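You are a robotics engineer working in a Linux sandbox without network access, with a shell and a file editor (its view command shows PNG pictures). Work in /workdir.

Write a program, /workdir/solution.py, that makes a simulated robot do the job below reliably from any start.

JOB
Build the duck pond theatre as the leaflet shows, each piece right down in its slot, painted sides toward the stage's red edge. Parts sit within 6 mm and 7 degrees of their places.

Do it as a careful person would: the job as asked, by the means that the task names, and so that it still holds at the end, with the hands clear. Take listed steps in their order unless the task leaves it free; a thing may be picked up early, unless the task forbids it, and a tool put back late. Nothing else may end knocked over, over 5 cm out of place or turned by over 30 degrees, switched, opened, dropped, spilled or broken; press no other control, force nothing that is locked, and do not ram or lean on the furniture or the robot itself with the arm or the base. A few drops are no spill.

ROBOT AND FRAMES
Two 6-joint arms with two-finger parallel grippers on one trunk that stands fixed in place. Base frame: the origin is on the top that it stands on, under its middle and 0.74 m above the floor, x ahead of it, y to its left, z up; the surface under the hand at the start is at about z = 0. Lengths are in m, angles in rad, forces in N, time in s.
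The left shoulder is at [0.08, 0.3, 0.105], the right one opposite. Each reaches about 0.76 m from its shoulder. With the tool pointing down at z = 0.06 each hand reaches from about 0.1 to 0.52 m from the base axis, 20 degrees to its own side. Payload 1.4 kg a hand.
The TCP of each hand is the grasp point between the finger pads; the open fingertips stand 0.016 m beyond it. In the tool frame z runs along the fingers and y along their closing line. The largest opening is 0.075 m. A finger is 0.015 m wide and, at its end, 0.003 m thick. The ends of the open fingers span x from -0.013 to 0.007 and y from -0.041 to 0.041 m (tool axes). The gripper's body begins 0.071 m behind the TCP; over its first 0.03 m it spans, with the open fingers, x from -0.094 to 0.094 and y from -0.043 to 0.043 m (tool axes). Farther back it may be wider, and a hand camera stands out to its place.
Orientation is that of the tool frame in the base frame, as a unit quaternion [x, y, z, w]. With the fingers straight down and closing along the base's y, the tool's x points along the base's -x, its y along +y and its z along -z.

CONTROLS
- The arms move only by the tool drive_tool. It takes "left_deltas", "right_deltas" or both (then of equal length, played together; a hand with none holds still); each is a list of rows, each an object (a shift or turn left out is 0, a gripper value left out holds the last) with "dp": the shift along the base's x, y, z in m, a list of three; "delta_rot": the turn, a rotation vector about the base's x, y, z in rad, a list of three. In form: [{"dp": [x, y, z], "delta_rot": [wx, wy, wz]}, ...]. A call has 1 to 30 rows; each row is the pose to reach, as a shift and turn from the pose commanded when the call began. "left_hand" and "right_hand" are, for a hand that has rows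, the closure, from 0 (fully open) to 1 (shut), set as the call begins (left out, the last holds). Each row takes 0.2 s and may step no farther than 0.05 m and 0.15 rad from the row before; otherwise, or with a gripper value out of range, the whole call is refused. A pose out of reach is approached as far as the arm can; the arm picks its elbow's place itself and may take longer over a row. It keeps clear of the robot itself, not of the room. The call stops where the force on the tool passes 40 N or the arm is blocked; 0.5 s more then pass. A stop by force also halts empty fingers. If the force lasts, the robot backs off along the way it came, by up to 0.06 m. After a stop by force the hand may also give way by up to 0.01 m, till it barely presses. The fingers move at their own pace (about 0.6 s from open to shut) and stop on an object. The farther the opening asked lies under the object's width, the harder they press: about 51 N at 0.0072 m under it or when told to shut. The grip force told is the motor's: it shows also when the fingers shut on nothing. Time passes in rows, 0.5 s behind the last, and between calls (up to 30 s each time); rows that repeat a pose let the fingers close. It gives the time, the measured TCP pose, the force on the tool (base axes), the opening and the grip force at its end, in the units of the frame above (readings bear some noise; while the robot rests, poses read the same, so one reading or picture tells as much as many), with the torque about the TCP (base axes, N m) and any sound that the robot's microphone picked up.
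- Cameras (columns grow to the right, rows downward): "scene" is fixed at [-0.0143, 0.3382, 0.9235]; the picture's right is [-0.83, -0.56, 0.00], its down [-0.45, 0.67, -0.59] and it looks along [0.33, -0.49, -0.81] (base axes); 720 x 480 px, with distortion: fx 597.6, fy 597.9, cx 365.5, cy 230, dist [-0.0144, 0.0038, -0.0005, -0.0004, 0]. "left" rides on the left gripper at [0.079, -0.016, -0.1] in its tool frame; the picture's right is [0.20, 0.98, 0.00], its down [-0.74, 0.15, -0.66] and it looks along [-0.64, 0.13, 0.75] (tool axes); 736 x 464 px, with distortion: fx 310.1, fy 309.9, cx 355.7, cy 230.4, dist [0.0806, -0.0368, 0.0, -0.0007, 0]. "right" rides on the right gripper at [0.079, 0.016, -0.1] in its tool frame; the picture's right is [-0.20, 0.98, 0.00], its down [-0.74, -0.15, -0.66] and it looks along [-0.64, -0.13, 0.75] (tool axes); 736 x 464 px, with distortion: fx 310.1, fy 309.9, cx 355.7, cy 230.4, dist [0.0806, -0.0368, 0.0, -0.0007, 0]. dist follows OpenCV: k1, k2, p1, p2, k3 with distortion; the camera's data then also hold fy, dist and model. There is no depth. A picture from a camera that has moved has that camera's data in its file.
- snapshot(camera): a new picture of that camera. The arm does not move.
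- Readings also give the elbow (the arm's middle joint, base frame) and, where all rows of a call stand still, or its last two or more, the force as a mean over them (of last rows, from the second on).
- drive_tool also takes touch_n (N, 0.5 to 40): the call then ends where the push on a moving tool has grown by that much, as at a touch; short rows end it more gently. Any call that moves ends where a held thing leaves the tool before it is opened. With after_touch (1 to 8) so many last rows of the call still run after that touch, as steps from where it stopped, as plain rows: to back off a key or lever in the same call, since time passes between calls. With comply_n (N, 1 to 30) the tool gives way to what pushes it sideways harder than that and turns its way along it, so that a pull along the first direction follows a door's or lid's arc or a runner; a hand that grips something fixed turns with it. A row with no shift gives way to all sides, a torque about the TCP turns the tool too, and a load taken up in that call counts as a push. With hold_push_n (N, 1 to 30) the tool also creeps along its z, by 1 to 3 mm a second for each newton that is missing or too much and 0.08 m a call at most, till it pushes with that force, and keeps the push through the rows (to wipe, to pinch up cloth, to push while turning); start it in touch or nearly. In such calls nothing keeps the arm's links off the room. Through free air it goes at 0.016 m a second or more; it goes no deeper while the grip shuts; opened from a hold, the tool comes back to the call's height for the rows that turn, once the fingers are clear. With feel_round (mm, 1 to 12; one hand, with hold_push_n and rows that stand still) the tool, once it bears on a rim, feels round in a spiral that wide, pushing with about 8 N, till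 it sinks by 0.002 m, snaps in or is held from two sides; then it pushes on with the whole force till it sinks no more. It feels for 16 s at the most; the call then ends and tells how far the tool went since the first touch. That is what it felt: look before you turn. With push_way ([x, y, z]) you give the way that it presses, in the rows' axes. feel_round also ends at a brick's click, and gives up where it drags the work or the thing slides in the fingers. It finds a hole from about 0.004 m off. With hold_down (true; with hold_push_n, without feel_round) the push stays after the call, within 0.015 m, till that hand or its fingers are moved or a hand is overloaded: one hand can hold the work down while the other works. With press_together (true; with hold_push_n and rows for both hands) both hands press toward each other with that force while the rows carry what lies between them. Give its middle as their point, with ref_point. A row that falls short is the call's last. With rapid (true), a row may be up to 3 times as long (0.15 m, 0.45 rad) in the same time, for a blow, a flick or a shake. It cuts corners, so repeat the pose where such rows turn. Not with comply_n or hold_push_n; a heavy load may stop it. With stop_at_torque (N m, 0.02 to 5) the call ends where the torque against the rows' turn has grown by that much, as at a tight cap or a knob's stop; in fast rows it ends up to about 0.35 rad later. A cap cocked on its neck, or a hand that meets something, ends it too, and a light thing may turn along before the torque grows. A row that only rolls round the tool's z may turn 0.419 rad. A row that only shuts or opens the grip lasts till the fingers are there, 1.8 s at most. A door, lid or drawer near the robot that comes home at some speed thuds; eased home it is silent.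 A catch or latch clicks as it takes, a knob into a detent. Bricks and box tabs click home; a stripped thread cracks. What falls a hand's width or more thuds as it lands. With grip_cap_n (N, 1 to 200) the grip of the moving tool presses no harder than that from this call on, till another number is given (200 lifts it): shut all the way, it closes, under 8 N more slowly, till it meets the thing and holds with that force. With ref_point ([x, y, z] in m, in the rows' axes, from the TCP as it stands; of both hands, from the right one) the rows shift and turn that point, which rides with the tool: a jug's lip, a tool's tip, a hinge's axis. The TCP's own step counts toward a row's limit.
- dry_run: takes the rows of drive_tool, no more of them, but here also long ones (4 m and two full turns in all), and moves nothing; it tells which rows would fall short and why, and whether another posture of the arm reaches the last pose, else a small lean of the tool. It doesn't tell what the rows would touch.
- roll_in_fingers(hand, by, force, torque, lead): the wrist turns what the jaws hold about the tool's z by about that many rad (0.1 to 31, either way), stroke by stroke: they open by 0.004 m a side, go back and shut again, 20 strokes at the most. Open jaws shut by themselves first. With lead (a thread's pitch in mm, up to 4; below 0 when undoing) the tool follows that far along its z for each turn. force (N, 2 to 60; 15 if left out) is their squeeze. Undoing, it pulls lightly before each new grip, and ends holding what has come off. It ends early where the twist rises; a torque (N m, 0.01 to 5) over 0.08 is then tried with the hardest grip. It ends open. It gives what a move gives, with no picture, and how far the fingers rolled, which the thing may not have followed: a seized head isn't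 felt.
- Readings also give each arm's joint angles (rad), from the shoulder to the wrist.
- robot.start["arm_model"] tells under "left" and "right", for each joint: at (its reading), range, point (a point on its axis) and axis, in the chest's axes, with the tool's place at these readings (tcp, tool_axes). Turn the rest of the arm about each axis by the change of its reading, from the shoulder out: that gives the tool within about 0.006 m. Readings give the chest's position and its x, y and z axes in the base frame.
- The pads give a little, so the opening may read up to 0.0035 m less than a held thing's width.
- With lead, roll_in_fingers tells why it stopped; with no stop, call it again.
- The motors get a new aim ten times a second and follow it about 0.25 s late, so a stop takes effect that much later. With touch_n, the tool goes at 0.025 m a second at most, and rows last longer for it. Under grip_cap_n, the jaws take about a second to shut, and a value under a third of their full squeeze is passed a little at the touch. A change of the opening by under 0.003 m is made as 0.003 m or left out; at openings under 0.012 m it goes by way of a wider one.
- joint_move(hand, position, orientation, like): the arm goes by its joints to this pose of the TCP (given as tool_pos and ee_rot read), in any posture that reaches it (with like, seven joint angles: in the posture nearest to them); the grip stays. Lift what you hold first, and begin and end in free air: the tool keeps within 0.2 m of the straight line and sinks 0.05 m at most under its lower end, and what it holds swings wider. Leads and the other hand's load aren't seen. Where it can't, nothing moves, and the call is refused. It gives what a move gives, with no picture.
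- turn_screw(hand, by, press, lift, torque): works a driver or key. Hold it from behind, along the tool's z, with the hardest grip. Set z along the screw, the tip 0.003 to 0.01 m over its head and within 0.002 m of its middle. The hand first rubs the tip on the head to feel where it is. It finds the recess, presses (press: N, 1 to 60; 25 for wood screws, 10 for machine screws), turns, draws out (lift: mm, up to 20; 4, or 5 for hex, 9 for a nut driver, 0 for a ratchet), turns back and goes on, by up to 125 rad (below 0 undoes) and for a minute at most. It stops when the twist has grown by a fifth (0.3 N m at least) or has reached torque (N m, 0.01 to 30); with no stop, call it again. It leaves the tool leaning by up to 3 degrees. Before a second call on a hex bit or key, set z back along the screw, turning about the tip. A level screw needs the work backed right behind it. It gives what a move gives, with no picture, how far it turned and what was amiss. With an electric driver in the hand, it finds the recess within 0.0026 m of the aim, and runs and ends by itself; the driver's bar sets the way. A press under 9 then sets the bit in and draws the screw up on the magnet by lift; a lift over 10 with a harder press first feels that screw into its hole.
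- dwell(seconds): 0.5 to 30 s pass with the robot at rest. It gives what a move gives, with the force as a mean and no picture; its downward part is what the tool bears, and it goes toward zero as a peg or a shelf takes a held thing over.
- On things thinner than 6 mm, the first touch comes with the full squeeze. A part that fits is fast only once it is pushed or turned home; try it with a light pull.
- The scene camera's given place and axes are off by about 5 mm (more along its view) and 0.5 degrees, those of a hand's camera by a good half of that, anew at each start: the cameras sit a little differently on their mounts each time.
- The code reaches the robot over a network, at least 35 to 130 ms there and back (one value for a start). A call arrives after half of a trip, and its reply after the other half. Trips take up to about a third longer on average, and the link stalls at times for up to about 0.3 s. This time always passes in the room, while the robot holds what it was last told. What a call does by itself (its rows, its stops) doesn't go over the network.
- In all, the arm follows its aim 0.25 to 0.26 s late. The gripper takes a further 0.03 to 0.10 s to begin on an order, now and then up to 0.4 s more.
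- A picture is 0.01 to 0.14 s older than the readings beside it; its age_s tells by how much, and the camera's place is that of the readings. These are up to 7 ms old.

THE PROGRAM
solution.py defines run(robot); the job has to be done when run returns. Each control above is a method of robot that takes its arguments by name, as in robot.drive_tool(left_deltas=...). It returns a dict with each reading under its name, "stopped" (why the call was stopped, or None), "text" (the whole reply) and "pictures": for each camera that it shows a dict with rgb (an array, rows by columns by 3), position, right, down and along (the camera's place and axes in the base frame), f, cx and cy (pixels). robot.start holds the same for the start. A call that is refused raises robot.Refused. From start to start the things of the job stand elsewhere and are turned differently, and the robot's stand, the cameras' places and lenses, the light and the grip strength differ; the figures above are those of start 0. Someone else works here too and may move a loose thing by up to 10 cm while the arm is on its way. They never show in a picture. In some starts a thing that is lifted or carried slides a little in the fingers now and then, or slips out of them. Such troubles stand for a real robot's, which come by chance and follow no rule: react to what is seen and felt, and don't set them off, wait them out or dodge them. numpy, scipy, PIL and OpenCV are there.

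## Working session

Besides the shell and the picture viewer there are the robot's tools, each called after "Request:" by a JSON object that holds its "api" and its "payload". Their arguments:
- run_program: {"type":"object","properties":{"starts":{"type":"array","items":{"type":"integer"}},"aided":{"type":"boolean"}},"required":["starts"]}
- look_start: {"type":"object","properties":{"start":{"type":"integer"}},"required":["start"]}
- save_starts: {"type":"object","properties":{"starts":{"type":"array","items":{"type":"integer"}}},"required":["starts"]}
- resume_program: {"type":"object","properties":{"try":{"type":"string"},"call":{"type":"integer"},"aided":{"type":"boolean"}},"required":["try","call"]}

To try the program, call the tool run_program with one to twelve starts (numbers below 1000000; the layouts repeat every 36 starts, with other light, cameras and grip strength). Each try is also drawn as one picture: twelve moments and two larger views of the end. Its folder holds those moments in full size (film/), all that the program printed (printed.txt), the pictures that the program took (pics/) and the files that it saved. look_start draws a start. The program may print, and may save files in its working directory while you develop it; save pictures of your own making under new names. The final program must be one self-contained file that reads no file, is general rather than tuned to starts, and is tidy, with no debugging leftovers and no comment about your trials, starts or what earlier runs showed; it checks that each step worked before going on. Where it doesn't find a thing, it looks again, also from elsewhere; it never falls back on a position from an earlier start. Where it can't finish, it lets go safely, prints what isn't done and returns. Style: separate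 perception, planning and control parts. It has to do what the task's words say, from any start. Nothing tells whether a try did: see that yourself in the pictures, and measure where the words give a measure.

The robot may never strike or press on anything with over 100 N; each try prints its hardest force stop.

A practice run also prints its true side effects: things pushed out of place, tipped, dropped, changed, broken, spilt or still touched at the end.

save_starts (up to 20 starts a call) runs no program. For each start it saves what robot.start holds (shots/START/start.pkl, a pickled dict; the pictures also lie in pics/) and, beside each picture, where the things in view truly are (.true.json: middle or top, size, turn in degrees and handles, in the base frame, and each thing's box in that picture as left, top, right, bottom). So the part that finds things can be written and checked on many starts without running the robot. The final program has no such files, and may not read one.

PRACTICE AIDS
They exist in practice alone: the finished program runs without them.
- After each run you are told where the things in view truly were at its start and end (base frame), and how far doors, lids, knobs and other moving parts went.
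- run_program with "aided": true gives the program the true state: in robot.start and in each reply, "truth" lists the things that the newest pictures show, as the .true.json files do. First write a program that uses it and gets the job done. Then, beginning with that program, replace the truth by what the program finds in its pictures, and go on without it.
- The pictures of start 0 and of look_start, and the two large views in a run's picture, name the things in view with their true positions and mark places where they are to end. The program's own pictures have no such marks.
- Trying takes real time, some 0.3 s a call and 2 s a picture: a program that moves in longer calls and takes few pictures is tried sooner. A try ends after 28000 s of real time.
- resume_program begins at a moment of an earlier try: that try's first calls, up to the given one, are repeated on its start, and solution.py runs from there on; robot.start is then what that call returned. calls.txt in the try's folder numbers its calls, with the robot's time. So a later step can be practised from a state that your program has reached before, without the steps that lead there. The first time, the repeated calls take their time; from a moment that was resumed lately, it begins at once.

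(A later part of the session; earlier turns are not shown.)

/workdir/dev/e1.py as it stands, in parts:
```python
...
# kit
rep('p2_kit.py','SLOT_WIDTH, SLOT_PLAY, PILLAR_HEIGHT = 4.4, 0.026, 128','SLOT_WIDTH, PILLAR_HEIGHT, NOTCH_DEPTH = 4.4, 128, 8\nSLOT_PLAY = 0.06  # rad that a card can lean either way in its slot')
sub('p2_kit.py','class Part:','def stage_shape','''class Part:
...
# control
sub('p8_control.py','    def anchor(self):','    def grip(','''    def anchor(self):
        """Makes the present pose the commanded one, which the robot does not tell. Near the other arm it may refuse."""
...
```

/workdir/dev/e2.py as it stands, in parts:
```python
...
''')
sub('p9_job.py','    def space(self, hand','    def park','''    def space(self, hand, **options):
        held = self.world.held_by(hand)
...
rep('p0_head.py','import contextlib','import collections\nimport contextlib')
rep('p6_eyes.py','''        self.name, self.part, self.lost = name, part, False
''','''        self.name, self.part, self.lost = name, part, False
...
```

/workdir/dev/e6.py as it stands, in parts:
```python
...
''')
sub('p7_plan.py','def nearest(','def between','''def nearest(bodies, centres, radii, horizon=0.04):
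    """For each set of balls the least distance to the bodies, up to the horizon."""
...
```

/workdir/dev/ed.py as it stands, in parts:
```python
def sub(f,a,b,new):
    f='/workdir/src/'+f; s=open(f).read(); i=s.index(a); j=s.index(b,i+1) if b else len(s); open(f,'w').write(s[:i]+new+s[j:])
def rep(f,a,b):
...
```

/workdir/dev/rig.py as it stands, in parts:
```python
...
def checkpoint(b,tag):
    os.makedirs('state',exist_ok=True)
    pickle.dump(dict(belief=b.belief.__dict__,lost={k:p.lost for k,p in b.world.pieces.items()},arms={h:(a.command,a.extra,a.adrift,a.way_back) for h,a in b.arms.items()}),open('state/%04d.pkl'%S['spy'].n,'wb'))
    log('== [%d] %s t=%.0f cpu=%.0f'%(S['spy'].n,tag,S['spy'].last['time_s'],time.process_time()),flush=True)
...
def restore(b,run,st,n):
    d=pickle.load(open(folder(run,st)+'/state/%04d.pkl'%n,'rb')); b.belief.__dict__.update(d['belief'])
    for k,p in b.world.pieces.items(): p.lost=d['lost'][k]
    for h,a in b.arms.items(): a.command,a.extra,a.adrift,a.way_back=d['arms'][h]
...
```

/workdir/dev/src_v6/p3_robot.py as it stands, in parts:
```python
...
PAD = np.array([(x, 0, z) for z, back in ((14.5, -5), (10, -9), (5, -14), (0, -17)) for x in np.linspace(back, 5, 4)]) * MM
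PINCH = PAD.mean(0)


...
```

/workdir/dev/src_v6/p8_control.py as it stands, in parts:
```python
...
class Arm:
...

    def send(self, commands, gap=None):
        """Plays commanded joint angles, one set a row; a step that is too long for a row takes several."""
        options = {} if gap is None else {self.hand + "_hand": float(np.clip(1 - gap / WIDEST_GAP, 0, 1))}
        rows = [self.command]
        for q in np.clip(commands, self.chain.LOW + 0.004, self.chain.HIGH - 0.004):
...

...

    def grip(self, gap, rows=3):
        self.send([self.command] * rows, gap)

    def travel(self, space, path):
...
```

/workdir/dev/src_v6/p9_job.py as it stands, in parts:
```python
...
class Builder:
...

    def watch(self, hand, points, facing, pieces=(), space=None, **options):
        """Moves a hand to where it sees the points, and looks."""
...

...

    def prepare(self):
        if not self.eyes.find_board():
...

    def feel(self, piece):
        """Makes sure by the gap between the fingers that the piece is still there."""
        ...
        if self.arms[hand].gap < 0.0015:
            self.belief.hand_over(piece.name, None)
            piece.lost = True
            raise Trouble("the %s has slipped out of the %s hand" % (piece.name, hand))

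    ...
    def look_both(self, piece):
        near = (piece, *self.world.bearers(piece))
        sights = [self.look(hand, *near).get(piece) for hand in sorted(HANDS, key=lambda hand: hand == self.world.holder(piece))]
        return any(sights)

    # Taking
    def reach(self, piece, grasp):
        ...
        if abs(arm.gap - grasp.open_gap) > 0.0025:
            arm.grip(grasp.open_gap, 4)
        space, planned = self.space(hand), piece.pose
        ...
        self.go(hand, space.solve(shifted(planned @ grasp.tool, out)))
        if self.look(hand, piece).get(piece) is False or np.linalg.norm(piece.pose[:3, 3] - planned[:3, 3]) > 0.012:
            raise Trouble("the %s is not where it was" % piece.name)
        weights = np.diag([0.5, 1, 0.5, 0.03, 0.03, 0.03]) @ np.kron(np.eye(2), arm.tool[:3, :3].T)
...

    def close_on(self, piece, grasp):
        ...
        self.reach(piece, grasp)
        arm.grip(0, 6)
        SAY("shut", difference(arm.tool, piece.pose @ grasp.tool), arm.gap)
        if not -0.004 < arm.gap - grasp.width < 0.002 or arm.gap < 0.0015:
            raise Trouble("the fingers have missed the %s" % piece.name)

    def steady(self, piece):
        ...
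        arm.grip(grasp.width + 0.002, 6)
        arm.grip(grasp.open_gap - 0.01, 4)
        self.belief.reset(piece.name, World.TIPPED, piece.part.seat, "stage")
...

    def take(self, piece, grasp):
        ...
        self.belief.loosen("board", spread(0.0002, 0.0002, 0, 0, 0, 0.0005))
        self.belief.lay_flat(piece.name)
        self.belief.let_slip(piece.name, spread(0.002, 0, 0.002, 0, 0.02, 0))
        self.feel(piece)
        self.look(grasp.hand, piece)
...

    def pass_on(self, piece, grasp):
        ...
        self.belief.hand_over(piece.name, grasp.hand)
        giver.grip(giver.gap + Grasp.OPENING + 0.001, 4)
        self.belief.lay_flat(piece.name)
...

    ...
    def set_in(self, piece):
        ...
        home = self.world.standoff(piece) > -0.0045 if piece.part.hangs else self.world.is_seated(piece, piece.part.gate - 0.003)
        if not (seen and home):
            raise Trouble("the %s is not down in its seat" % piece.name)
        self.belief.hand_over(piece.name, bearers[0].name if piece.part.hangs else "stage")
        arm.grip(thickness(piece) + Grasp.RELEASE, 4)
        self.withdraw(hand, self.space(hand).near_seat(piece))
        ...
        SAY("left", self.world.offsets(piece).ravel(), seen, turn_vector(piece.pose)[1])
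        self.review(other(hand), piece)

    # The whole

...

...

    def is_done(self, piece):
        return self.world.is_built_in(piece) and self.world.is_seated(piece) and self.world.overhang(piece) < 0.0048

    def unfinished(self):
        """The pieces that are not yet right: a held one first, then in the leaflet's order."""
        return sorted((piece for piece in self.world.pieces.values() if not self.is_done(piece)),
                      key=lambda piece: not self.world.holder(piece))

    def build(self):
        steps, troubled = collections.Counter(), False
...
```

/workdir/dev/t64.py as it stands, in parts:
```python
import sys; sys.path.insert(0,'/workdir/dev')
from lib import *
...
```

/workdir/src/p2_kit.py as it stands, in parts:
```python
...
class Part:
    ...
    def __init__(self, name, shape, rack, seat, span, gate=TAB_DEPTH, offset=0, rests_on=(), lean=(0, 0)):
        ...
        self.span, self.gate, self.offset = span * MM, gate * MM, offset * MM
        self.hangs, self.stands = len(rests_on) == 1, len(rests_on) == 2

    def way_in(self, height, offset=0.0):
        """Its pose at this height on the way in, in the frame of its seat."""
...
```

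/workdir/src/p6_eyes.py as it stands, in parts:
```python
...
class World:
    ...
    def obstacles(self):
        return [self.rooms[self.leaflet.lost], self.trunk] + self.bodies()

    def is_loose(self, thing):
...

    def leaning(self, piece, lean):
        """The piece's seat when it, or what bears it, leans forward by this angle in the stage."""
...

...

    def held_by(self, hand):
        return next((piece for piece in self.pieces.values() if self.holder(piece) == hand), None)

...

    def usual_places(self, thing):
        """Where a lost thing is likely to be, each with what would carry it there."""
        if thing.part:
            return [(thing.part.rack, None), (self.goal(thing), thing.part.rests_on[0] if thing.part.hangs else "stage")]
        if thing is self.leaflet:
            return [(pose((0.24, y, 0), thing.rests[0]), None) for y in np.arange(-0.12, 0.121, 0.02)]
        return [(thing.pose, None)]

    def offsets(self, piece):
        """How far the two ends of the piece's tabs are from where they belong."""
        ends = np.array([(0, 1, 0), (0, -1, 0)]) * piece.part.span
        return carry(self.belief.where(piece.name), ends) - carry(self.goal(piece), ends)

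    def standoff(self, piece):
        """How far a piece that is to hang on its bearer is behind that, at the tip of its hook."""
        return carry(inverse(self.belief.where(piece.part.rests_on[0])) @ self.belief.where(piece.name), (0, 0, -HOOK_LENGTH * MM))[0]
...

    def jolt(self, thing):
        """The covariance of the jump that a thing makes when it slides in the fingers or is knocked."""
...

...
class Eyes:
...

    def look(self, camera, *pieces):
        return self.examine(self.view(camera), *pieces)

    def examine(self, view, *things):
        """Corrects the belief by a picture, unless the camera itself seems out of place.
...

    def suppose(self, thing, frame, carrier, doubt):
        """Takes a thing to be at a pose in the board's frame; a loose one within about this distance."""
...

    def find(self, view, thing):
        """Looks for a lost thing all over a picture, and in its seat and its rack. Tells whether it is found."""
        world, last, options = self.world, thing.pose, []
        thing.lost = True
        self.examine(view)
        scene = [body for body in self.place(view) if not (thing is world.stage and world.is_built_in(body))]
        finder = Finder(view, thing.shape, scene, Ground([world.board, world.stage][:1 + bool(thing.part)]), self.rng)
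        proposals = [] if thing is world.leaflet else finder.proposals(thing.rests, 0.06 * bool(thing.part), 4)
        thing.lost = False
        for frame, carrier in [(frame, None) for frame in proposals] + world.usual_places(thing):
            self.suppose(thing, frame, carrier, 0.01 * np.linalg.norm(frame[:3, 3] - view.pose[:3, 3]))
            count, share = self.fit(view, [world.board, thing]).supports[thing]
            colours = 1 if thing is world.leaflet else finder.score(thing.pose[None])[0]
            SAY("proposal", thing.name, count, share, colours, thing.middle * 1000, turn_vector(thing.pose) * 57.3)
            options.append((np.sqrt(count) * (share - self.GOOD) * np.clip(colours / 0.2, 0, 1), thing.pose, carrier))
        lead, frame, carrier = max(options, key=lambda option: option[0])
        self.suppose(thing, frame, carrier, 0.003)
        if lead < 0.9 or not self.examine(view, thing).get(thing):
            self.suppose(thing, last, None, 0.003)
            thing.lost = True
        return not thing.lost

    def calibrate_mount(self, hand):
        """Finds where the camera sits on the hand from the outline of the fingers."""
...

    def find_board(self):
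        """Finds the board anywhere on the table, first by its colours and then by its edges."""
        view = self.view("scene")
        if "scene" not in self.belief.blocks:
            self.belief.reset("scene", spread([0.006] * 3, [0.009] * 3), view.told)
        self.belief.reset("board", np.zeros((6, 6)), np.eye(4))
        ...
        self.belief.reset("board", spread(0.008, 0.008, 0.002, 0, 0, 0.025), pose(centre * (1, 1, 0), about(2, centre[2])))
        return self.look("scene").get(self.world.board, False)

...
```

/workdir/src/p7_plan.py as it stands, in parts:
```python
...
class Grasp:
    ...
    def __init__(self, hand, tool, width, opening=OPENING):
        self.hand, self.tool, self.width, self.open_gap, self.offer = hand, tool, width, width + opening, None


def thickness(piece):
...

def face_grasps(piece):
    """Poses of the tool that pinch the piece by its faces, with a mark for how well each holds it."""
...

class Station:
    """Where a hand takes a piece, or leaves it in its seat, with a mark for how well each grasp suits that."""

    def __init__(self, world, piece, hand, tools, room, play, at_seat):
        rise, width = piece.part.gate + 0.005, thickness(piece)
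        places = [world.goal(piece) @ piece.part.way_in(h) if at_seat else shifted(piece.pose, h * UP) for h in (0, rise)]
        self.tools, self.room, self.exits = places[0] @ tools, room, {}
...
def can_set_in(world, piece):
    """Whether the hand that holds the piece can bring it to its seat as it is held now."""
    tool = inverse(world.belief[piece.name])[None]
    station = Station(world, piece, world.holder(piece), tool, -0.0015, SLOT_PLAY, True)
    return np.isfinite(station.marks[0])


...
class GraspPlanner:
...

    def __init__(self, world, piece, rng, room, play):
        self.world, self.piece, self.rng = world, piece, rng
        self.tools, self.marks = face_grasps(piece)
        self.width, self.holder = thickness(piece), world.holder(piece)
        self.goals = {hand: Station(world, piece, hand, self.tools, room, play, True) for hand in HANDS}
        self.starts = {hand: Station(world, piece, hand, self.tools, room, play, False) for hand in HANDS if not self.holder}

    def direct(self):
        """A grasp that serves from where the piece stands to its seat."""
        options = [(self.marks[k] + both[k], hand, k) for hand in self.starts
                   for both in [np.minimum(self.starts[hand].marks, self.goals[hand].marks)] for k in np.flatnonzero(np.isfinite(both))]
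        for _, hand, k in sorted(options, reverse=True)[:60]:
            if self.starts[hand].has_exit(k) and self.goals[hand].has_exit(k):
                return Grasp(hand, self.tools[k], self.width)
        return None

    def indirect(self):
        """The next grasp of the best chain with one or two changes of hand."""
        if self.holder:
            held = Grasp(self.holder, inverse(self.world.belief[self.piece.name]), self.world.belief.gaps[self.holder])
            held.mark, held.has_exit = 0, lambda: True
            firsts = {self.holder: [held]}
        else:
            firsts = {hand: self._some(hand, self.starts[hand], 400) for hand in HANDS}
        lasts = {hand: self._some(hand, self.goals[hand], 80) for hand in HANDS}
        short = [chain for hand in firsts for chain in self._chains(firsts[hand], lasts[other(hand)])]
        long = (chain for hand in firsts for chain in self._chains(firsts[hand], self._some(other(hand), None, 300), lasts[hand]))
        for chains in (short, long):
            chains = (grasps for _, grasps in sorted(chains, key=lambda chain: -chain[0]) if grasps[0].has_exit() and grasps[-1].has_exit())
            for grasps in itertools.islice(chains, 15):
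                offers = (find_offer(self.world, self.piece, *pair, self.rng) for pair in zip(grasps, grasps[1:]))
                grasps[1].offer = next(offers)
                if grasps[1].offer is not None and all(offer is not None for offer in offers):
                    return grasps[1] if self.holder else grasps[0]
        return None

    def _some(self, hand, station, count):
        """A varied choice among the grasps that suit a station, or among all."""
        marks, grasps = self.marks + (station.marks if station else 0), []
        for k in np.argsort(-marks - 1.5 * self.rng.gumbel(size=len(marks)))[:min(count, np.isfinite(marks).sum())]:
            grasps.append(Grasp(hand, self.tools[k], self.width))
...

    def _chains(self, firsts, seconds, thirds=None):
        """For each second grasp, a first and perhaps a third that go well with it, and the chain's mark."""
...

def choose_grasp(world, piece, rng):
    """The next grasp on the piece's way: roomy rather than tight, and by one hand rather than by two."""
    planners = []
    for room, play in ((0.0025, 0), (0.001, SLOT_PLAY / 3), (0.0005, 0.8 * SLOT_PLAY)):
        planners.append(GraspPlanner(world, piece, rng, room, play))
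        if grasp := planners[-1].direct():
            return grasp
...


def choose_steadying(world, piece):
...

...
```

```bash
cd /workdir; cat > /tmp/e.py <<'EOF'
import sys; sys.path.insert(0,'/workdir/dev')
from ed import *
# kit
rep('p2_kit.py','''        self.hangs, self.stands = len(rests_on) == 1, len(rests_on) == 2
''','''        self.hangs, self.stands = len(rests_on) == 1, len(rests_on) == 2
        self.carrier = rests_on[0] if self.hangs else "stage"
''')
# world
rep('p6_eyes.py','''        return [self.rooms[self.leaflet.lost], self.trunk] + self.bodies()
''','''        """A lost thing counts where it was last thought to be."""
        self.update()
        return [self.rooms[self.leaflet.lost], self.trunk, self.board] + self.things
''')
sub('p6_eyes.py','    def usual_places(self, thing):','    def offsets','''    def usual_places(self, thing):
        if thing is self.leaflet:
            return [pose((0.24, y, 0), thing.rests[0]) for y in np.arange(-0.12, 0.121, 0.02)]
        return [thing.pose] + ([thing.part.rack, self.goal(thing)] if thing.part else [])

    def suppose(self, thing, frame, doubt):
        """Takes a thing to be at a pose in the board's frame; a loose one within about this distance."""
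        self.belief.reset(thing.name, self.TIPPED, frame)
        if thing.part and self.is_seated(thing):
            self.belief.reset(thing.name, self.TIPPED, inverse(self.belief.frame(thing.part.carrier)) @ frame, thing.part.carrier)
        self.update()
        if self.is_loose(thing):
            self.belief.renew(thing.name, self.vagueness(thing, doubt))

''')
rep('p6_eyes.py','''    def held_by(self, hand):''','''    def is_pinched(self, piece):
        """Whether a hand holds it by its faces."""
        return self.holder(piece) and abs(self.belief[piece.name][1, 0]) > 0.7

    def held_by(self, hand):''')
sub('p6_eyes.py','    def suppose(self, thing, frame, carrier, doubt):','    def calibrate_mount','''    def find(self, view, thing):
        """Looks for a thing all over a picture and at its usual places. Tells whether it is found."""
        world, last, options = self.world, thing.pose, []
        thing.lost = True
        self.examine(view)
        scene = [body for body in self.place(view) if body is world.board or thing.name not in self.belief.lineage(getattr(body, "name", None))]
        finder = Finder(view, thing.shape, scene, Ground([world.board, world.stage][:1 + bool(thing.part)]), self.rng)
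        proposals = [] if thing is world.leaflet else finder.proposals(thing.rests, 0.06 * bool(thing.part), 4)
        thing.lost = False
        for frame in world.usual_places(thing) + proposals:
            world.suppose(thing, frame, 0.01 * np.linalg.norm(frame[:3, 3] - view.pose[:3, 3]))
            count, share = self.fit(view, [world.board, thing]).supports[thing]
            colours = 1 if thing is world.leaflet else finder.score(thing.pose[None])[0]
            SAY("proposal", thing.name, count, share, colours, thing.middle * 1000, turn_vector(thing.pose) * 57.3)
            options.append((np.sqrt(count) * (share - self.GOOD) * np.clip(colours / 0.2, 0, 1), thing.pose))
        lead, frame = max(options, key=lambda option: option[0])
        world.suppose(thing, frame, 0.003)
        if lead < 0.9 or not self.examine(view, thing).get(thing):
            world.suppose(thing, last, 0.003)
            thing.lost = True
        return not thing.lost

''')
rep('p6_eyes.py','''[body for body in self.place(view) if body is world.board or thing.name not in self.belief.lineage(getattr(body, "name", None))]''',
 '''[body for body in self.place(view) if not (thing is world.stage and world.is_built_in(body))]''')
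rep('p6_eyes.py','''    def find_board(self):
        """Finds the board anywhere on the table, first by its colours and then by its edges."""
        view = self.view("scene")
        if "scene" not in self.belief.blocks:
''','''    def find_board(self, camera):
        """Finds the board anywhere on the table, first by its colours and then by its edges."""
        view = self.view(camera)
        if camera == "scene":
''')
rep('p6_eyes.py','''        return self.look("scene").get(self.world.board, False)''','''        return self.examine(view).get(self.world.board, False)''')
rep('p6_eyes.py','''    def look(self, camera, *pieces):
        return self.examine(self.view(camera), *pieces)

''','')
# planning
sub('p7_plan.py','def face_grasps(piece):','class Station','''Pinches = collections.namedtuple("Pinches", "tools marks width")


def face_pinches(piece):
    """Poses of the tool that pinch the piece by its faces, with a mark for how well each holds it."""
    solid = piece.shape.handle
    step = np.clip((solid.high - solid.low)[:2] / 12, 0.003, 0.011)
    middle = (solid.high + solid.low) / 2
    offsets = [np.arange(-int(h / s), int(h / s) + 1) * s for h, s in zip((solid.high - solid.low)[:2] / 2, step)]
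    spots = np.array([(middle[2], middle[0] + y, middle[1] + z) for y in offsets[0] for z in offsets[1]])
    tools, marks = [], []
    for side, tilt in itertools.product((1, -1), np.radians(np.arange(-170, 181, 10))):
        axes = about(0, tilt) @ np.array([[0, side, 0], [side, 0, 0], [0, 0, -1]])
        frames = pose(spots - axes @ PINCH, axes)
        cover = (solid.distance(carry(frames, PAD)) < -0.0008).mean(1)
        roots = carry(frames, [(x, 0, -0.055) for x in np.linspace(-0.09, 0.005, 12)])
        kept = (cover > 0.45) & (piece.shape.distance(roots).min(1) > 0)
        mark = 4 * np.minimum(cover, 0.85) - 14 * np.abs(spots[:, 1]) - 3 * spots[:, 2] - 0.3 * min(tilt ** 2, 2)
        tools.append(frames[kept])
        marks.append(mark[kept])
    return Pinches(np.concatenate(tools), np.concatenate(marks), thickness(piece))


def askew(pinches):
    """The same pinches with the fingers leaning toward either face, which a loose piece follows as they shut."""
    leans = pose(PINCH, about(0, np.array([-0.25, -0.12, 0.12, 0.25]))) @ pose(-PINCH)
    return Pinches(np.concatenate([pinches.tools @ lean for lean in leans]), (pinches.marks - [[1], [0], [0], [1]]).ravel(), pinches.width)


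def edge_pinches(piece, rng, count=30):
    """Sets of poses in which the fingertips pinch a lying piece from above by two opposite edges."""
    solid, down = piece.shape.solids[0], np.array([-np.sign(piece.pose[2, 0]), 0, 0])
    depth = solid.high[2] - solid.low[2]
    rim = np.insert(solid.outline, 0, solid.low[2] + depth / 2, 1)
    points, ways, _ = sampled(zip(rim, np.roll(rim, -1, 0)), 0.003)
    spans, normals = points - points[:, None], np.cross(ways, (1, 0, 0))
    widths, facing = np.linalg.norm(spans, axis=2), (unit(spans) * normals).sum(2)
    facing = np.minimum(facing, facing.T)
    pairs = np.argwhere((facing > 0.93) & (widths > 0.01) & (widths < 0.06))
    flips, skews, tilts, reaches = np.array(list(itertools.product(
        (0, np.pi), np.linspace(-0.3, 0.3, 7), np.linspace(-0.8, 0.8, 9), (0.55 * depth, 0.78 * depth)))).T
    for first, second in rng.permutation(pairs)[:count]:
        middle, across, width = (points[first] + points[second]) / 2, unit(spans[first, second]), widths[first, second]
        axes = np.c_[np.cross(across, down), across, down] @ about(2, flips) @ about(0, skews) @ about(1, tilts)
        tips = middle + np.outer(reaches - depth / 2 - 0.005 * np.abs(np.sin(tilts)), down)
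        bites = reaches - width / 2 * np.abs(skews)
        marks = 20 * facing[first, second] - 14 * abs(middle[1]) + 400 * np.minimum(bites, 0.006) - 3 * np.abs(skews) - np.abs(tilts)
        yield Pinches(pose(tips - axes @ FINGERTIP, axes)[bites > 0.002], marks[bites > 0.002], width)


''')
rep('p3_robot.py','PINCH = PAD.mean(0)\n','PINCH, FINGERTIP = PAD.mean(0), np.array([0.85, 0, 16]) * MM\n')
rep('p7_plan.py','''    def __init__(self, world, piece, hand, tools, room, play, at_seat):
        rise, width = piece.part.gate + 0.005, thickness(piece)
''','''    def __init__(self, world, piece, hand, pinches, room, play, at_seat):
        rise, (tools, _, width) = piece.part.gate + 0.005, pinches
''')
rep('p7_plan.py','''    tool = inverse(world.belief[piece.name])[None]
    station = Station(world, piece, world.holder(piece), tool, -0.0015, SLOT_PLAY, True)
    return np.isfinite(station.marks[0])
''','''    held = Pinches(inverse(world.belief[piece.name])[None], 0, thickness(piece))
    return world.is_pinched(piece) and np.isfinite(Station(world, piece, world.holder(piece), held, -0.0015, SLOT_PLAY, True).marks[0])
''')
sub('p7_plan.py','    def __init__(self, world, piece, rng, room, play):','    def _chains','''    def __init__(self, world, piece, rng, room, play):
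        self.world, self.piece, self.rng, self.holder = world, piece, rng, world.holder(piece)
        self.faces = face_pinches(piece)
        self.station = functools.partial(Station, world, piece, room=room, play=play)
        self.goals = {hand: self.station(hand, self.faces, at_seat=True) for hand in HANDS}

    def direct(self):
        """A grasp that serves from where the piece stands to its seat."""
        starts = {hand: self.station(hand, self.faces, at_seat=False) for hand in HANDS if not self.holder}
        options = [(self.faces.marks[k] + both[k], hand, k) for hand in starts
                   for both in [np.minimum(starts[hand].marks, self.goals[hand].marks)] for k in np.flatnonzero(np.isfinite(both))]
        for _, hand, k in sorted(options, reverse=True)[:60]:
            if starts[hand].has_exit(k) and self.goals[hand].has_exit(k):
                return Grasp(hand, self.faces.tools[k], self.faces.width)
        return None

    def indirect(self, *choices):
        """The next grasp of the best chain with one or two changes of hand. A piece that is not held yet
        is taken by one of these sets of pinches."""
        if self.holder:
            held = Grasp(self.holder, inverse(self.world.belief[self.piece.name]), self.world.belief.gaps[self.holder])
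            held.mark, held.has_exit = 0, lambda: True
            firsts = {self.holder: [held]}
        else:
            firsts = {hand: [grasp for pinches in choices for grasp in
                             self._some(hand, pinches, self.station(hand, pinches, at_seat=False), 400 // len(choices))] for hand in HANDS}
        lasts = {hand: self._some(hand, self.faces, self.goals[hand], 80) for hand in HANDS}
        short = [chain for hand in firsts for chain in self._chains(firsts[hand], lasts[other(hand)])]
        long = (chain for hand in firsts for chain in self._chains(firsts[hand], self._some(other(hand), self.faces, None, 300), lasts[hand]))
        for chains in (short, long):
            chains = (grasps for _, grasps in sorted(chains, key=lambda chain: -chain[0]) if grasps[0].has_exit() and grasps[-1].has_exit())
            for grasps in itertools.islice(chains, 15):
                offers = (find_offer(self.world, self.piece, *pair, self.rng) for pair in zip(grasps, grasps[1:]))
                grasps[1].offer = next(offers)
                if grasps[1].offer is not None and all(offer is not None for offer in offers):
                    return grasps[1] if self.holder else grasps[0]
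        return None

    def _some(self, hand, pinches, station, count):
        """A varied choice among the pinches that suit a station, or among all."""
        marks, grasps = pinches.marks + (station.marks if station else 0), []
        for k in np.argsort(-marks - 1.5 * self.rng.gumbel(size=len(marks)))[:min(count, np.isfinite(marks).sum())]:
            grasps.append(Grasp(hand, pinches.tools[k], pinches.width))
            grasps[-1].mark, grasps[-1].has_exit = marks[k], functools.partial(Station.has_exit, station, k)
        return grasps

''')
sub('p7_plan.py','def choose_grasp','def choose_steadying','''def choose_grasp(world, piece, rng):
    """The next grasp on the piece's way: roomy rather than tight, by one hand rather than by two, and square
    on its faces rather than askew or by its edges."""
    planners = []
    for room, play in ((0.0025, 0), (0.001, SLOT_PLAY / 3), (0.0005, 0.8 * SLOT_PLAY)):
        planners.append(GraspPlanner(world, piece, rng, room, play))
        if grasp := planners[-1].direct():
            return grasp
    faces = planners[0].faces
    for choices in [[faces]] + world.is_loose(piece) * [[askew(faces)], list(edge_pinches(piece, rng))]:
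        if grasp := planners[0].indirect(*choices) or planners[2].indirect(*choices):
            return grasp
    return None


''')
rep('p7_plan.py','''    tools, width, opening = face_grasps(piece)[0], thickness(piece), 0.028''','''    (tools, _, width), opening = face_pinches(piece), 0.028''')
rep('p7_plan.py','''def choose_view(''','''def choose_rest(space, rng):
    """A pose of the tool at which its load and it are as low as can be, 0.02 m over a bare part of the table."""
    tools = space.tool(rng.uniform(space.chain.LOW, space.chain.HIGH, (20000, 6)))
    points = carry(tools, np.r_[space.load[::8], space.chain.hand_balls(space.gap)[::8]])
    tools = shifted(tools, np.outer(0.025 - points[..., 2].min(1), UP))
    heights = carry(tools, space.load[::8])[..., 2].mean(1)
    order = np.argsort(heights)
    order = order[(space.margin(space.solve(tools[order])) > 0.15) & (np.abs(tools[order, :2, 3]) < (0.25, 0.5)).all(1)][:600]
    free = order[space.clearance(space.solve(tools[order])) > 0.016]
    return tools[free[0]] if len(free) else None


def choose_view(''')
EOF
python3 /tmp/e.py; cat dev/t10.py
```

```text
from lib import *
def world_at(x,y):
    s=start(0); w=World(); reads(w.belief,s); w.belief.reset('board',np.zeros((6,6)),pose([x,y,0])); w.update(); return w
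def desc(g):
    z=g.tool[:3,2]; p=carry(g.tool,PAD.mean(0))*1000
    return '%s%+d t%+4.0f (%4.0f,%4.0f)'%(g.hand[0],round(g.tool[0,1]),np.degrees(np.arctan2(z[1],-z[2])),p[1],p[2])
rng=np.random.default_rng(0)
def chain(w,p):
    out=[]; t=time.time()
    for k in range(4):
        if k and can_set_in(w,p): break
        g=choose_grasp(w,p,rng)
        if g is None: out.append('NONE'); break
        out.append(desc(g)); w.belief.reset(p.name,w.IN_SLOT,inverse(g.tool),g.hand); w.belief.gaps[g.hand]=g.width
    return ' > '.join(out)+' %.0fs'%(time.time()-t)
if __name__=='__main__':
  for xy in [(.277,-.16),(.277,-.21),(.327,-.16),(.327,-.11),(.277,-.06)]:
    w=world_at(*xy); print(xy)
    for n,p in w.pieces.items():
        print('   %-9s'%n[:9],chain(w,p),flush=True)
        w.belief.reset(n,w.IN_SLOT,p.part.seat,'stage'); w.update()
```

```bash
cd /workdir; cat > /tmp/e.py <<'EOF'
import sys; sys.path.insert(0,'/workdir/dev')
from ed import *
f='p9_job.py'
sub(f,'    def look(self, camera, *pieces):','    def watch(self','''    def look(self, camera, *pieces):
        """Looks again where the stage is not as it should be, for the arm may still have been swinging."""
        board, stage = self.world.board, self.world.stage
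        for _ in range(3):
            sight = self.eyes.examine(self.eyes.view(camera), *pieces)
            if sight.get(stage, sight.get(board, True)):
                return sight
            SAY("fixture missed", sight.get(board), sight.get(stage))
            self.belief.note(self.robot.dwell(seconds=0.5))
        if stage in sight:
            stage.lost = True
            raise Trouble("the stage is not where it was")
        return sight

''')
sub(f,'    def prepare(self):','    def feel(self','''    def verify(self, piece):
        """Surveys a built-in piece closely from both sides; it is lost if it should show and does not."""
        sights = [self.survey(hand, [piece], 0.18)[piece] for hand in HANDS]
        piece.lost = False in sights and True not in sights

    def review(self, hand, pieces):
        for piece, seen in self.survey(hand, pieces).items():
            if seen is False:
                self.verify(piece)

    def locate(self, thing):
        """Finds a thing wherever it is: from above, then where it seems to be or last was, then all over the table,
        till two looks from different places agree."""
        patch = np.array(list(itertools.product((-0.07, 0, 0.07), (-0.1, 0, 0.1), [0.01])))
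        spots = itertools.cycle([thing.middle * (1, 1, 0), *itertools.product((0.14, -0.04, -0.2), (-0.25, 0, 0.25), [0])])
        size = np.linalg.norm(thing.shape.high - thing.shape.low)
        if thing.lost:
            for hand in HANDS:
                self.park(hand)
            self.eyes.find(self.eyes.view("scene"), thing)
        for side in np.resize((0.7, -0.7, 0), 14):
            known, points = not thing.lost, patch + next(spots) if thing.lost else thing.outline(40)
            hands = [hand for hand in HANDS if not self.world.held_by(hand)]
            hand = min(hands, key=lambda hand: abs(self.belief.stand(hand)[1, 3] + CHAINS[hand].foot[1] - points[:, 1].mean() - 0.2 * side))
            self.park(other(hand))
            self.watch(hand, points, (-0.7, side, 1), distance=np.clip(size, 0.17, 0.26) if known else 0.26, room=0.03)
            found = self.eyes.find(self.eyes.last_view, thing)
            SAY("locate", thing.name, hand, known, found, thing.middle * 1000, turn_vector(thing.pose) * 57.3)
            if known and found and np.abs(thing.outline(40) - points).max() < 0.005:
                return
        thing.lost = True
        raise Trouble("the %s is not to be found" % thing.name)

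    def prepare(self):
        """Finds the board and the leaflet, learns the errors of the arms and cameras, and finds what lies loose."""
        leaflet, found = self.world.leaflet, self.eyes.find_board("scene")
        if found:
            self.eyes.find(self.eyes.last_view, leaflet)
        for hand, arm in self.arms.items():
            arm.anchor()
            self.eyes.calibrate_mount(hand)
            arm.glide(shifted(arm.tool, 0.03 * UP), 0.02)
            self.park(hand)
        if not (found or any(self.eyes.find_board(camera) for camera in ("scene", *HANDS))):
            raise Trouble("the kit is not in sight")
        if not self.look("scene").get(self.world.stage):
            self.locate(self.world.stage)
        for hand, arm in self.arms.items():
            side = -CHAINS[hand].side
            for (x, y), (u, v), distance in (((0.03, 0.12), (-0.3, 0.2), 0.33), ((0, 0), (0, 1), 0.25), ((0.03, 0.2), (-0.8, -0.3), 0.25)):
                spots = np.array(list(itertools.product((-0.08, 0, 0.08), (-0.1, 0, 0.1), [0.03]))) + (x, side * y, 0)
                self.watch(hand, spots, (u, side * v, 1), distance=distance, room=0.039)
                if not self.eyes.examine(self.eyes.last_view, leaflet).get(leaflet) and leaflet.lost:
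                    self.eyes.find(self.eyes.last_view, leaflet)
                SAY("leaflet", leaflet.lost, leaflet.pose[:3, 3] * 1000, turn_vector(leaflet.pose) * 57.3)
                if arm.gap > 0.05:
                    arm.grip(0.014, 5)
                    self.eyes.calibrate_mount(hand)
            self.park(hand)
        for piece in filter(self.world.is_loose, self.world.pieces.values()):
            self.locate(piece)

''')
rep(f,'''                if not self.eyes.examine(self.eyes.last_view, leaflet).get(leaflet) and leaflet.lost:
                    self.eyes.find(self.eyes.last_view, leaflet)
''','''                (self.eyes.find if leaflet.lost else self.eyes.examine)(self.eyes.last_view, leaflet)
''')
rep(f,'''            self.belief.hand_over(piece.name, None)
            piece.lost = True
''','''            self.world.suppose(piece, pose(piece.middle * (1, 1, 0), piece.rests[0]), 0.05)
            piece.lost = True
''')
rep(f,'''        near = (piece, *self.world.bearers(piece))
        sights = [self.look(hand, *near).get(piece) for hand in sorted(HANDS, key=lambda hand: hand == self.world.holder(piece))]
        return any(sights)
''','''        """Tells whether either camera sees the piece, or None if neither could."""
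        near = (piece, *self.world.bearers(piece))
        sights = [self.look(hand, *near).get(piece) for hand in sorted(HANDS, key=lambda hand: hand == self.world.holder(piece))]
        return max((seen for seen in sights if seen is not None), default=None)
''')
rep(f,'''        if self.look(hand, piece).get(piece) is False or np.linalg.norm(piece.pose[:3, 3] - planned[:3, 3]) > 0.012:
            raise''','''        missing = self.look(hand, piece).get(piece) is False
        if missing or np.linalg.norm(piece.pose[:3, 3] - planned[:3, 3]) > 0.012:
            piece.lost = missing and not self.world.holder(piece)
            raise''')
rep(f,'''        arm.grip(0, 6)
        SAY("shut", difference(arm.tool, piece.pose @ grasp.tool), arm.gap)
        if not -0.004 < arm.gap - grasp.width < 0.002 or arm.gap < 0.0015:
''','''        arm.grip(0, 6 if grasp.by_faces else 9, 200 if grasp.by_faces else 20)
        SAY("shut", difference(arm.tool, piece.pose @ grasp.tool), arm.gap, grasp.width)
        if abs(arm.gap + 0.001 - grasp.width) > (0.003 if grasp.by_faces else 0.008) or arm.gap < 0.0015:
''')
rep('p7_plan.py','''        self.hand, self.tool, self.width, self.open_gap, self.offer = hand, tool, width, width + opening, None
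''','''        self.hand, self.tool, self.width, self.open_gap, self.offer = hand, tool, width, width + opening, None
        self.by_faces = abs(tool[0, 1]) > 0.7
''')
rep('p8_control.py','''    def send(self, commands, gap=None):
        """Plays commanded joint angles, one set a row; a step that is too long for a row takes several."""
        options = {} if gap is None else {self.hand + "_hand": float(np.clip(1 - gap / WIDEST_GAP, 0, 1))}
''','''    def send(self, commands, **options):
        """Plays commanded joint angles, one set a row; a step that is too long for a row takes several."""
''')
rep('p8_control.py','''    def grip(self, gap, rows=3):
        self.send([self.command] * rows, gap)
''','''    def grip(self, gap, rows=4, force=200):
        self.send([self.command] * rows, grip_cap_n=force, **{self.hand + "_hand": float(np.clip(1 - gap / WIDEST_GAP, 0, 1))})
''')
rep(f,'''        self.belief.lay_flat(piece.name)
        self.belief.let_slip(piece.name, spread(0.002, 0, 0.002, 0, 0.02, 0))
''','''        if grasp.by_faces:
            self.belief.lay_flat(piece.name)
        else:
            self.belief.let_slip(piece.name, spread(0, 0.002, 0, 0.1, 0.03, 0.08))
        self.belief.let_slip(piece.name, spread(0.002, 0, 0.002, 0, 0.02, 0))
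''')
rep(f,'''        if not (seen and home):''','''        if seen is False or not home:''')
rep(f,'''        self.belief.hand_over(piece.name, bearers[0].name if piece.part.hangs else "stage")''','''        self.belief.hand_over(piece.name, piece.part.carrier)''')
rep(f,'''        self.review(other(hand), piece)
''','''        self.review(other(hand), self.world.touchy(piece))
''')
rep('p6_eyes.py','''    def leaning(self, piece, lean):''','''    def touchy(self, piece):
        """The piece and those built in that tip at a touch."""
        return [each for each in self.pieces.values()
                if self.is_built_in(each) and (each is piece or each.shape.high[2] > 0.1 or each.part.rests_on)]

    def leaning(self, piece, lean):''')
sub(f,'    # The whole','','''    def put_down(self, piece):
        """Lays a piece that cannot be built in on the table."""
        hand = self.world.holder(piece)
        arm, space = self.arms[hand], self.space(hand)
        tool = choose_rest(space, self.rng)
        self.go(hand, None if tool is None else space.solve(tool))
        arm.glide(shifted(tool, -0.022 * UP), 0.003)
        self.belief.hand_over(piece.name, None)
        arm.grip(arm.gap + 0.03, 6)
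        self.withdraw(hand, self.space(hand))

    # The whole

    def come_clear(self):
        """After a step has failed: lifts what is held out of its slot and draws empty hands back."""
        for arm in self.arms.values():
            arm.back_off()
        for hand, arm in sorted(self.arms.items(), key=lambda item: bool(self.world.held_by(item[0]))):
            space = self.space(hand)
            space.LEAST_MARGIN = 0
            if self.world.held_by(hand):
                room = space.clearance(space.line(arm.tool, 0.04 * UP))
                arm.glide(shifted(arm.tool, 0.004 * np.argmax(np.minimum(room, 0.006)) * UP), 0.003)
            elif space.clearance(self.belief.joints(hand)[None])[0] < 0.006:
                arm.grip(arm.gap + 0.006)
                self.withdraw(hand, self.space(hand))

    def attempt(self, step, *arguments, tries=1):
        """Does a step, and comes clear each time that it fails. Tells whether it worked."""
        for _ in range(tries):
            try:
                step(*arguments)
                return True
            except (Trouble, self.robot.Refused) as trouble:
                print("A step failed:", trouble)
                if step != self.come_clear:
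                    self.attempt(self.come_clear, tries=2)
        return False

    def advance(self, piece):
        """Does the next thing that the piece needs."""
        world = self.world
        if world.stage.lost:
            self.locate(world.stage)
        if world.holder(piece):
            self.feel(piece)
            if can_set_in(world, piece):
                return self.set_in(piece)
        elif world.is_built_in(piece):
            self.verify(piece)
        if piece.lost or world.is_loose(piece):
            self.locate(piece)
        if world.is_done(piece):
            return None
        if world.is_built_in(piece) and world.is_seated(piece):
            leaner = world.bearers(piece)[0] if piece.part.hangs else piece
            self.steady(leaner)
            return self.review(self.rng.choice(HANDS), world.touchy(leaner))
        grasp = choose_grasp(world, piece, self.rng)
        if grasp is None:
            raise Trouble("no way to grasp the %s" % piece.name)
        SAY("grasp", piece.name, grasp.hand, grasp.tool[:3, 2], carry(grasp.tool, PINCH) * 1000, grasp.width)
        return self.pass_on(piece, grasp) if world.holder(piece) else self.take(piece, grasp)

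    def inspect(self):
        for hand in HANDS:
            self.review(hand, list(filter(self.world.is_built_in, self.world.pieces.values())))

    def build(self):
        """Builds the pieces in, and mends what a last look from both sides finds amiss."""
        steps = collections.Counter()
        while unfinished := self.world.unfinished():
            piece = unfinished[0]
            steps[piece] += 1
            if steps[piece] > self.MOST_STEPS:
                return
            STEP(self, piece)
            self.attempt(self.advance, piece)
            if not self.world.unfinished():
                self.attempt(self.inspect, tries=2)

    def finish(self):
        for piece in filter(self.world.holder, self.world.pieces.values()):
            self.put_down(piece)
        for hand in HANDS:
            self.park(hand)


def run(robot):
    builder = Builder(robot)
    if builder.attempt(builder.prepare, tries=3):
        builder.build()
    builder.attempt(builder.finish, tries=3)
    unfinished = [piece.name for piece in builder.world.unfinished()]
    print("Not done: " + ", ".join(unfinished) if unfinished else "The theatre is built.")
''')
rep('p6_eyes.py','''    def jolt(self, thing):''','''    def is_done(self, piece):
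        return self.is_built_in(piece) and self.is_seated(piece) and self.overhang(piece) < 0.0048

    def unfinished(self):
        """The pieces that are not yet right: a held one first, then in the leaflet's order."""
        self.update()
        return sorted((piece for piece in self.pieces.values() if not self.is_done(piece)), key=lambda piece: not self.holder(piece))

    def jolt(self, thing):''')
s=open('/workdir/src/'+f).read()
s=s.replace('arm.grip(grasp.open_gap, 4)','arm.grip(grasp.open_gap)').replace('arm.grip(grasp.open_gap - 0.01, 4)','arm.grip(grasp.open_gap - 0.01)').replace('Grasp.OPENING + 0.001, 4)','Grasp.OPENING + 0.001)').replace('Grasp.RELEASE, 4)','Grasp.RELEASE)')
open('/workdir/src/'+f,'w').write(s)
EOF
python3 /tmp/e.py
python3 - <<'EOF'
s=open('/workdir/dev/rig.py').read()
s=s.replace("lost={k:p.lost for k,p in b.world.pieces.items()}","lost={p.name:p.lost for p in b.world.things}").replace("for k,p in b.world.pieces.items(): p.lost=d['lost'][k]","for p in b.world.things: p.lost=d['lost'][p.name]")
open('/workdir/dev/rig.py','w').write(s)
EOF
cat > dev/sol_full.py <<'EOF'
import sys; sys.path.insert(0,'/workdir/dev')
from rig import *
def job(b,spy):
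    if b.attempt(b.prepare,tries=3): b.build()
    checkpoint(b,'end'); b.attempt(b.finish,tries=3); print('UNFINISHED',[p.name for p in b.world.unfinished()])
run=rigged(job)
EOF
cp dev/sol_full.py solution.py
cat > dev/build.py <<'EOF'
import glob,re,ast,sys
src="\n\n".join(open(f).read().strip()+"\n" for f in sorted(glob.glob("/workdir/src/p*.py")))
tree=ast.parse(src); drop=set()
for node in ast.walk(tree):
    if isinstance(node,ast.Expr) and isinstance(node.value,ast.Call) and getattr(node.value.func,'id','') in('SAY','REPORT','STEP'):
        drop|=set(range(node.lineno,node.end_lineno+1))
out="".join(l for k,l in enumerate(src.splitlines(True),1) if k not in drop)
compile(out,'solution','exec'); open(sys.argv[1] if len(sys.argv)>1 else '/workdir/solution.py','w').write(out); print(len(out.splitlines()),'lines')
EOF
python3 dev/build.py /tmp/final.py
cat > dev/t65.py <<'EOF'
from t10 import *
import sys
def place(w,p,mid,yaw,lean):
    R=about(2,yaw)@about(1,lean); f=pose(np.r_[mid,0]*MM-R@((p.shape.low+p.shape.high)/2),R)
    return Ground([w.board,w.stage]).rest(p.shape,f[None])[0]
cases={6:((.327,-.11),(221,37),np.pi,0),10:((.327,-.11),(227,-174),0,None),15:((.277,-.16),(221,-128),-.03,0),16:((.277,-.16),(194,-16),.03,0)}
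if __name__=='__main__':
  for n in map(int,sys.argv[1:]):
    print([t for t in truth(n) if 'arch' in t['name']])
    xy,mid,yaw,lean=cases[n]; w=world_at(*xy); w.leaflet.lost=False; w.suppose(w.leaflet,pose((.248,0,0),w.leaflet.rests[0]),.001)
    for k,p in w.pieces.items():
        if k!='arch': w.belief.reset(k,w.IN_SLOT,p.part.seat,'stage')
    p=w.pieces['arch']
    f=place(w,p,mid,yaw,lean) if lean is not None else pose((.2075,-.174,.0155),about(2,np.pi)@about(1,-np.radians(101)))
    for rep in range(3):
        w.suppose(p,f,.001); print(n,p.middle,p.outline(200)[:,2].min(),chain(w,p),flush=True)
EOF
python3 dev/t65.py 6 15 16 10
```

```text
[{'name': 'star arch', 'centre': [0.548, -0.073, 0.02], 'size': [0.256, 0.013, 0.039], 'yaw': 91.0, 'tilt': 0, 'foot_top_z': [0.0, 0.039], 'box': [210, 160, 318, 253]}]
6 [0.221  0.037  0.0196] 0.0 l+1 t +30 ( -99,  26) > r-1 t +20 (  44,  16) 5s
6 [0.221  0.037  0.0196] 0.0 l+1 t +30 ( -88,  29) > r-1 t +20 (  88,  20) 5s
6 [0.221  0.037  0.0196] 0.0 l+1 t +30 (-110,  26) > r-1 t +20 (  77,   7) 4s
[{'name': 'star arch', 'centre': [0.498, -0.288, 0.02], 'size': [0.256, 0.013, 0.039], 'yaw': -92.0, 'tilt': 0, 'foot_top_z': [0.0, 0.039], 'box': [278, 132, 357, 222]}]
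15 [ 0.221  -0.128   0.0196] 0.0 r-1 t +40 (  11,  26) 1s
15 [ 0.221  -0.128   0.0196] 0.0 r-1 t +40 (  11,  26) 1s
15 [ 0.221  -0.128   0.0196] 0.0 r-1 t +40 (  11,  26) 1s
[{'name': 'star arch', 'centre': [0.471, -0.176, 0.029], 'size': [0.256, 0.013, 0.039], 'yaw': -88.0, 'tilt': 0, 'foot_top_z': [0.009, 0.048], 'box': [245, 178, 355, 268]}]
16 [ 0.194  -0.016   0.0287] 0.009000000000000341 r-1 t +40 (  11,  20) 1s
16 [ 0.194  -0.016   0.0287] 0.009000000000000341 r-1 t +40 (  11,  20) 1s
16 [ 0.194  -0.016   0.0287] 0.009000000000000341 r-1 t +40 (  11,  20) 1s
[{'name': 'star arch', 'centre': [0.554, -0.284, 0.01], 'size': [0.256, 0.013, 0.039], 'yaw': 90.0, 'tilt': 79, 'foot_top_z': [0.0, 0.02], 'box': [435, 227, 567, 303]}]
10 [ 0.2268 -0.174   0.0118] 0.001624321034738245 r+0 t+179 (-101,  13) > l+1 t -30 (  55,  10) 11s
10 [ 0.2268 -0.174   0.0118] 0.001624321034738245 r+0 t-117 (-102,  14) > l-1 t-130 (  55,  26) > r-1 t +30 ( -11,  23) 17s
10 [ 0.2268 -0.174   0.0118] 0.001624321034738245 r+0 t-106 ( -87,  15) > l-1 t -40 (  33,  29) > r-1 t +60 ( -33,  13) 17sTraceback (most recent call last):
  File "/workdir/dev/build.py", line 8, in <module>
    compile(out,'solution','exec'); open(sys.argv[1] if len(sys.argv)>1 else '/workdir/solution.py','w').write(out); print(len(out.splitlines()),'lines')
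    ~~~~~~~^^^^^^^^^^^^^^^^^^^^^^^
  File "solution", line 1403
    return best
    ^^^^^^
IndentationError: expected an indented block after 'if' statement on line 1402
```

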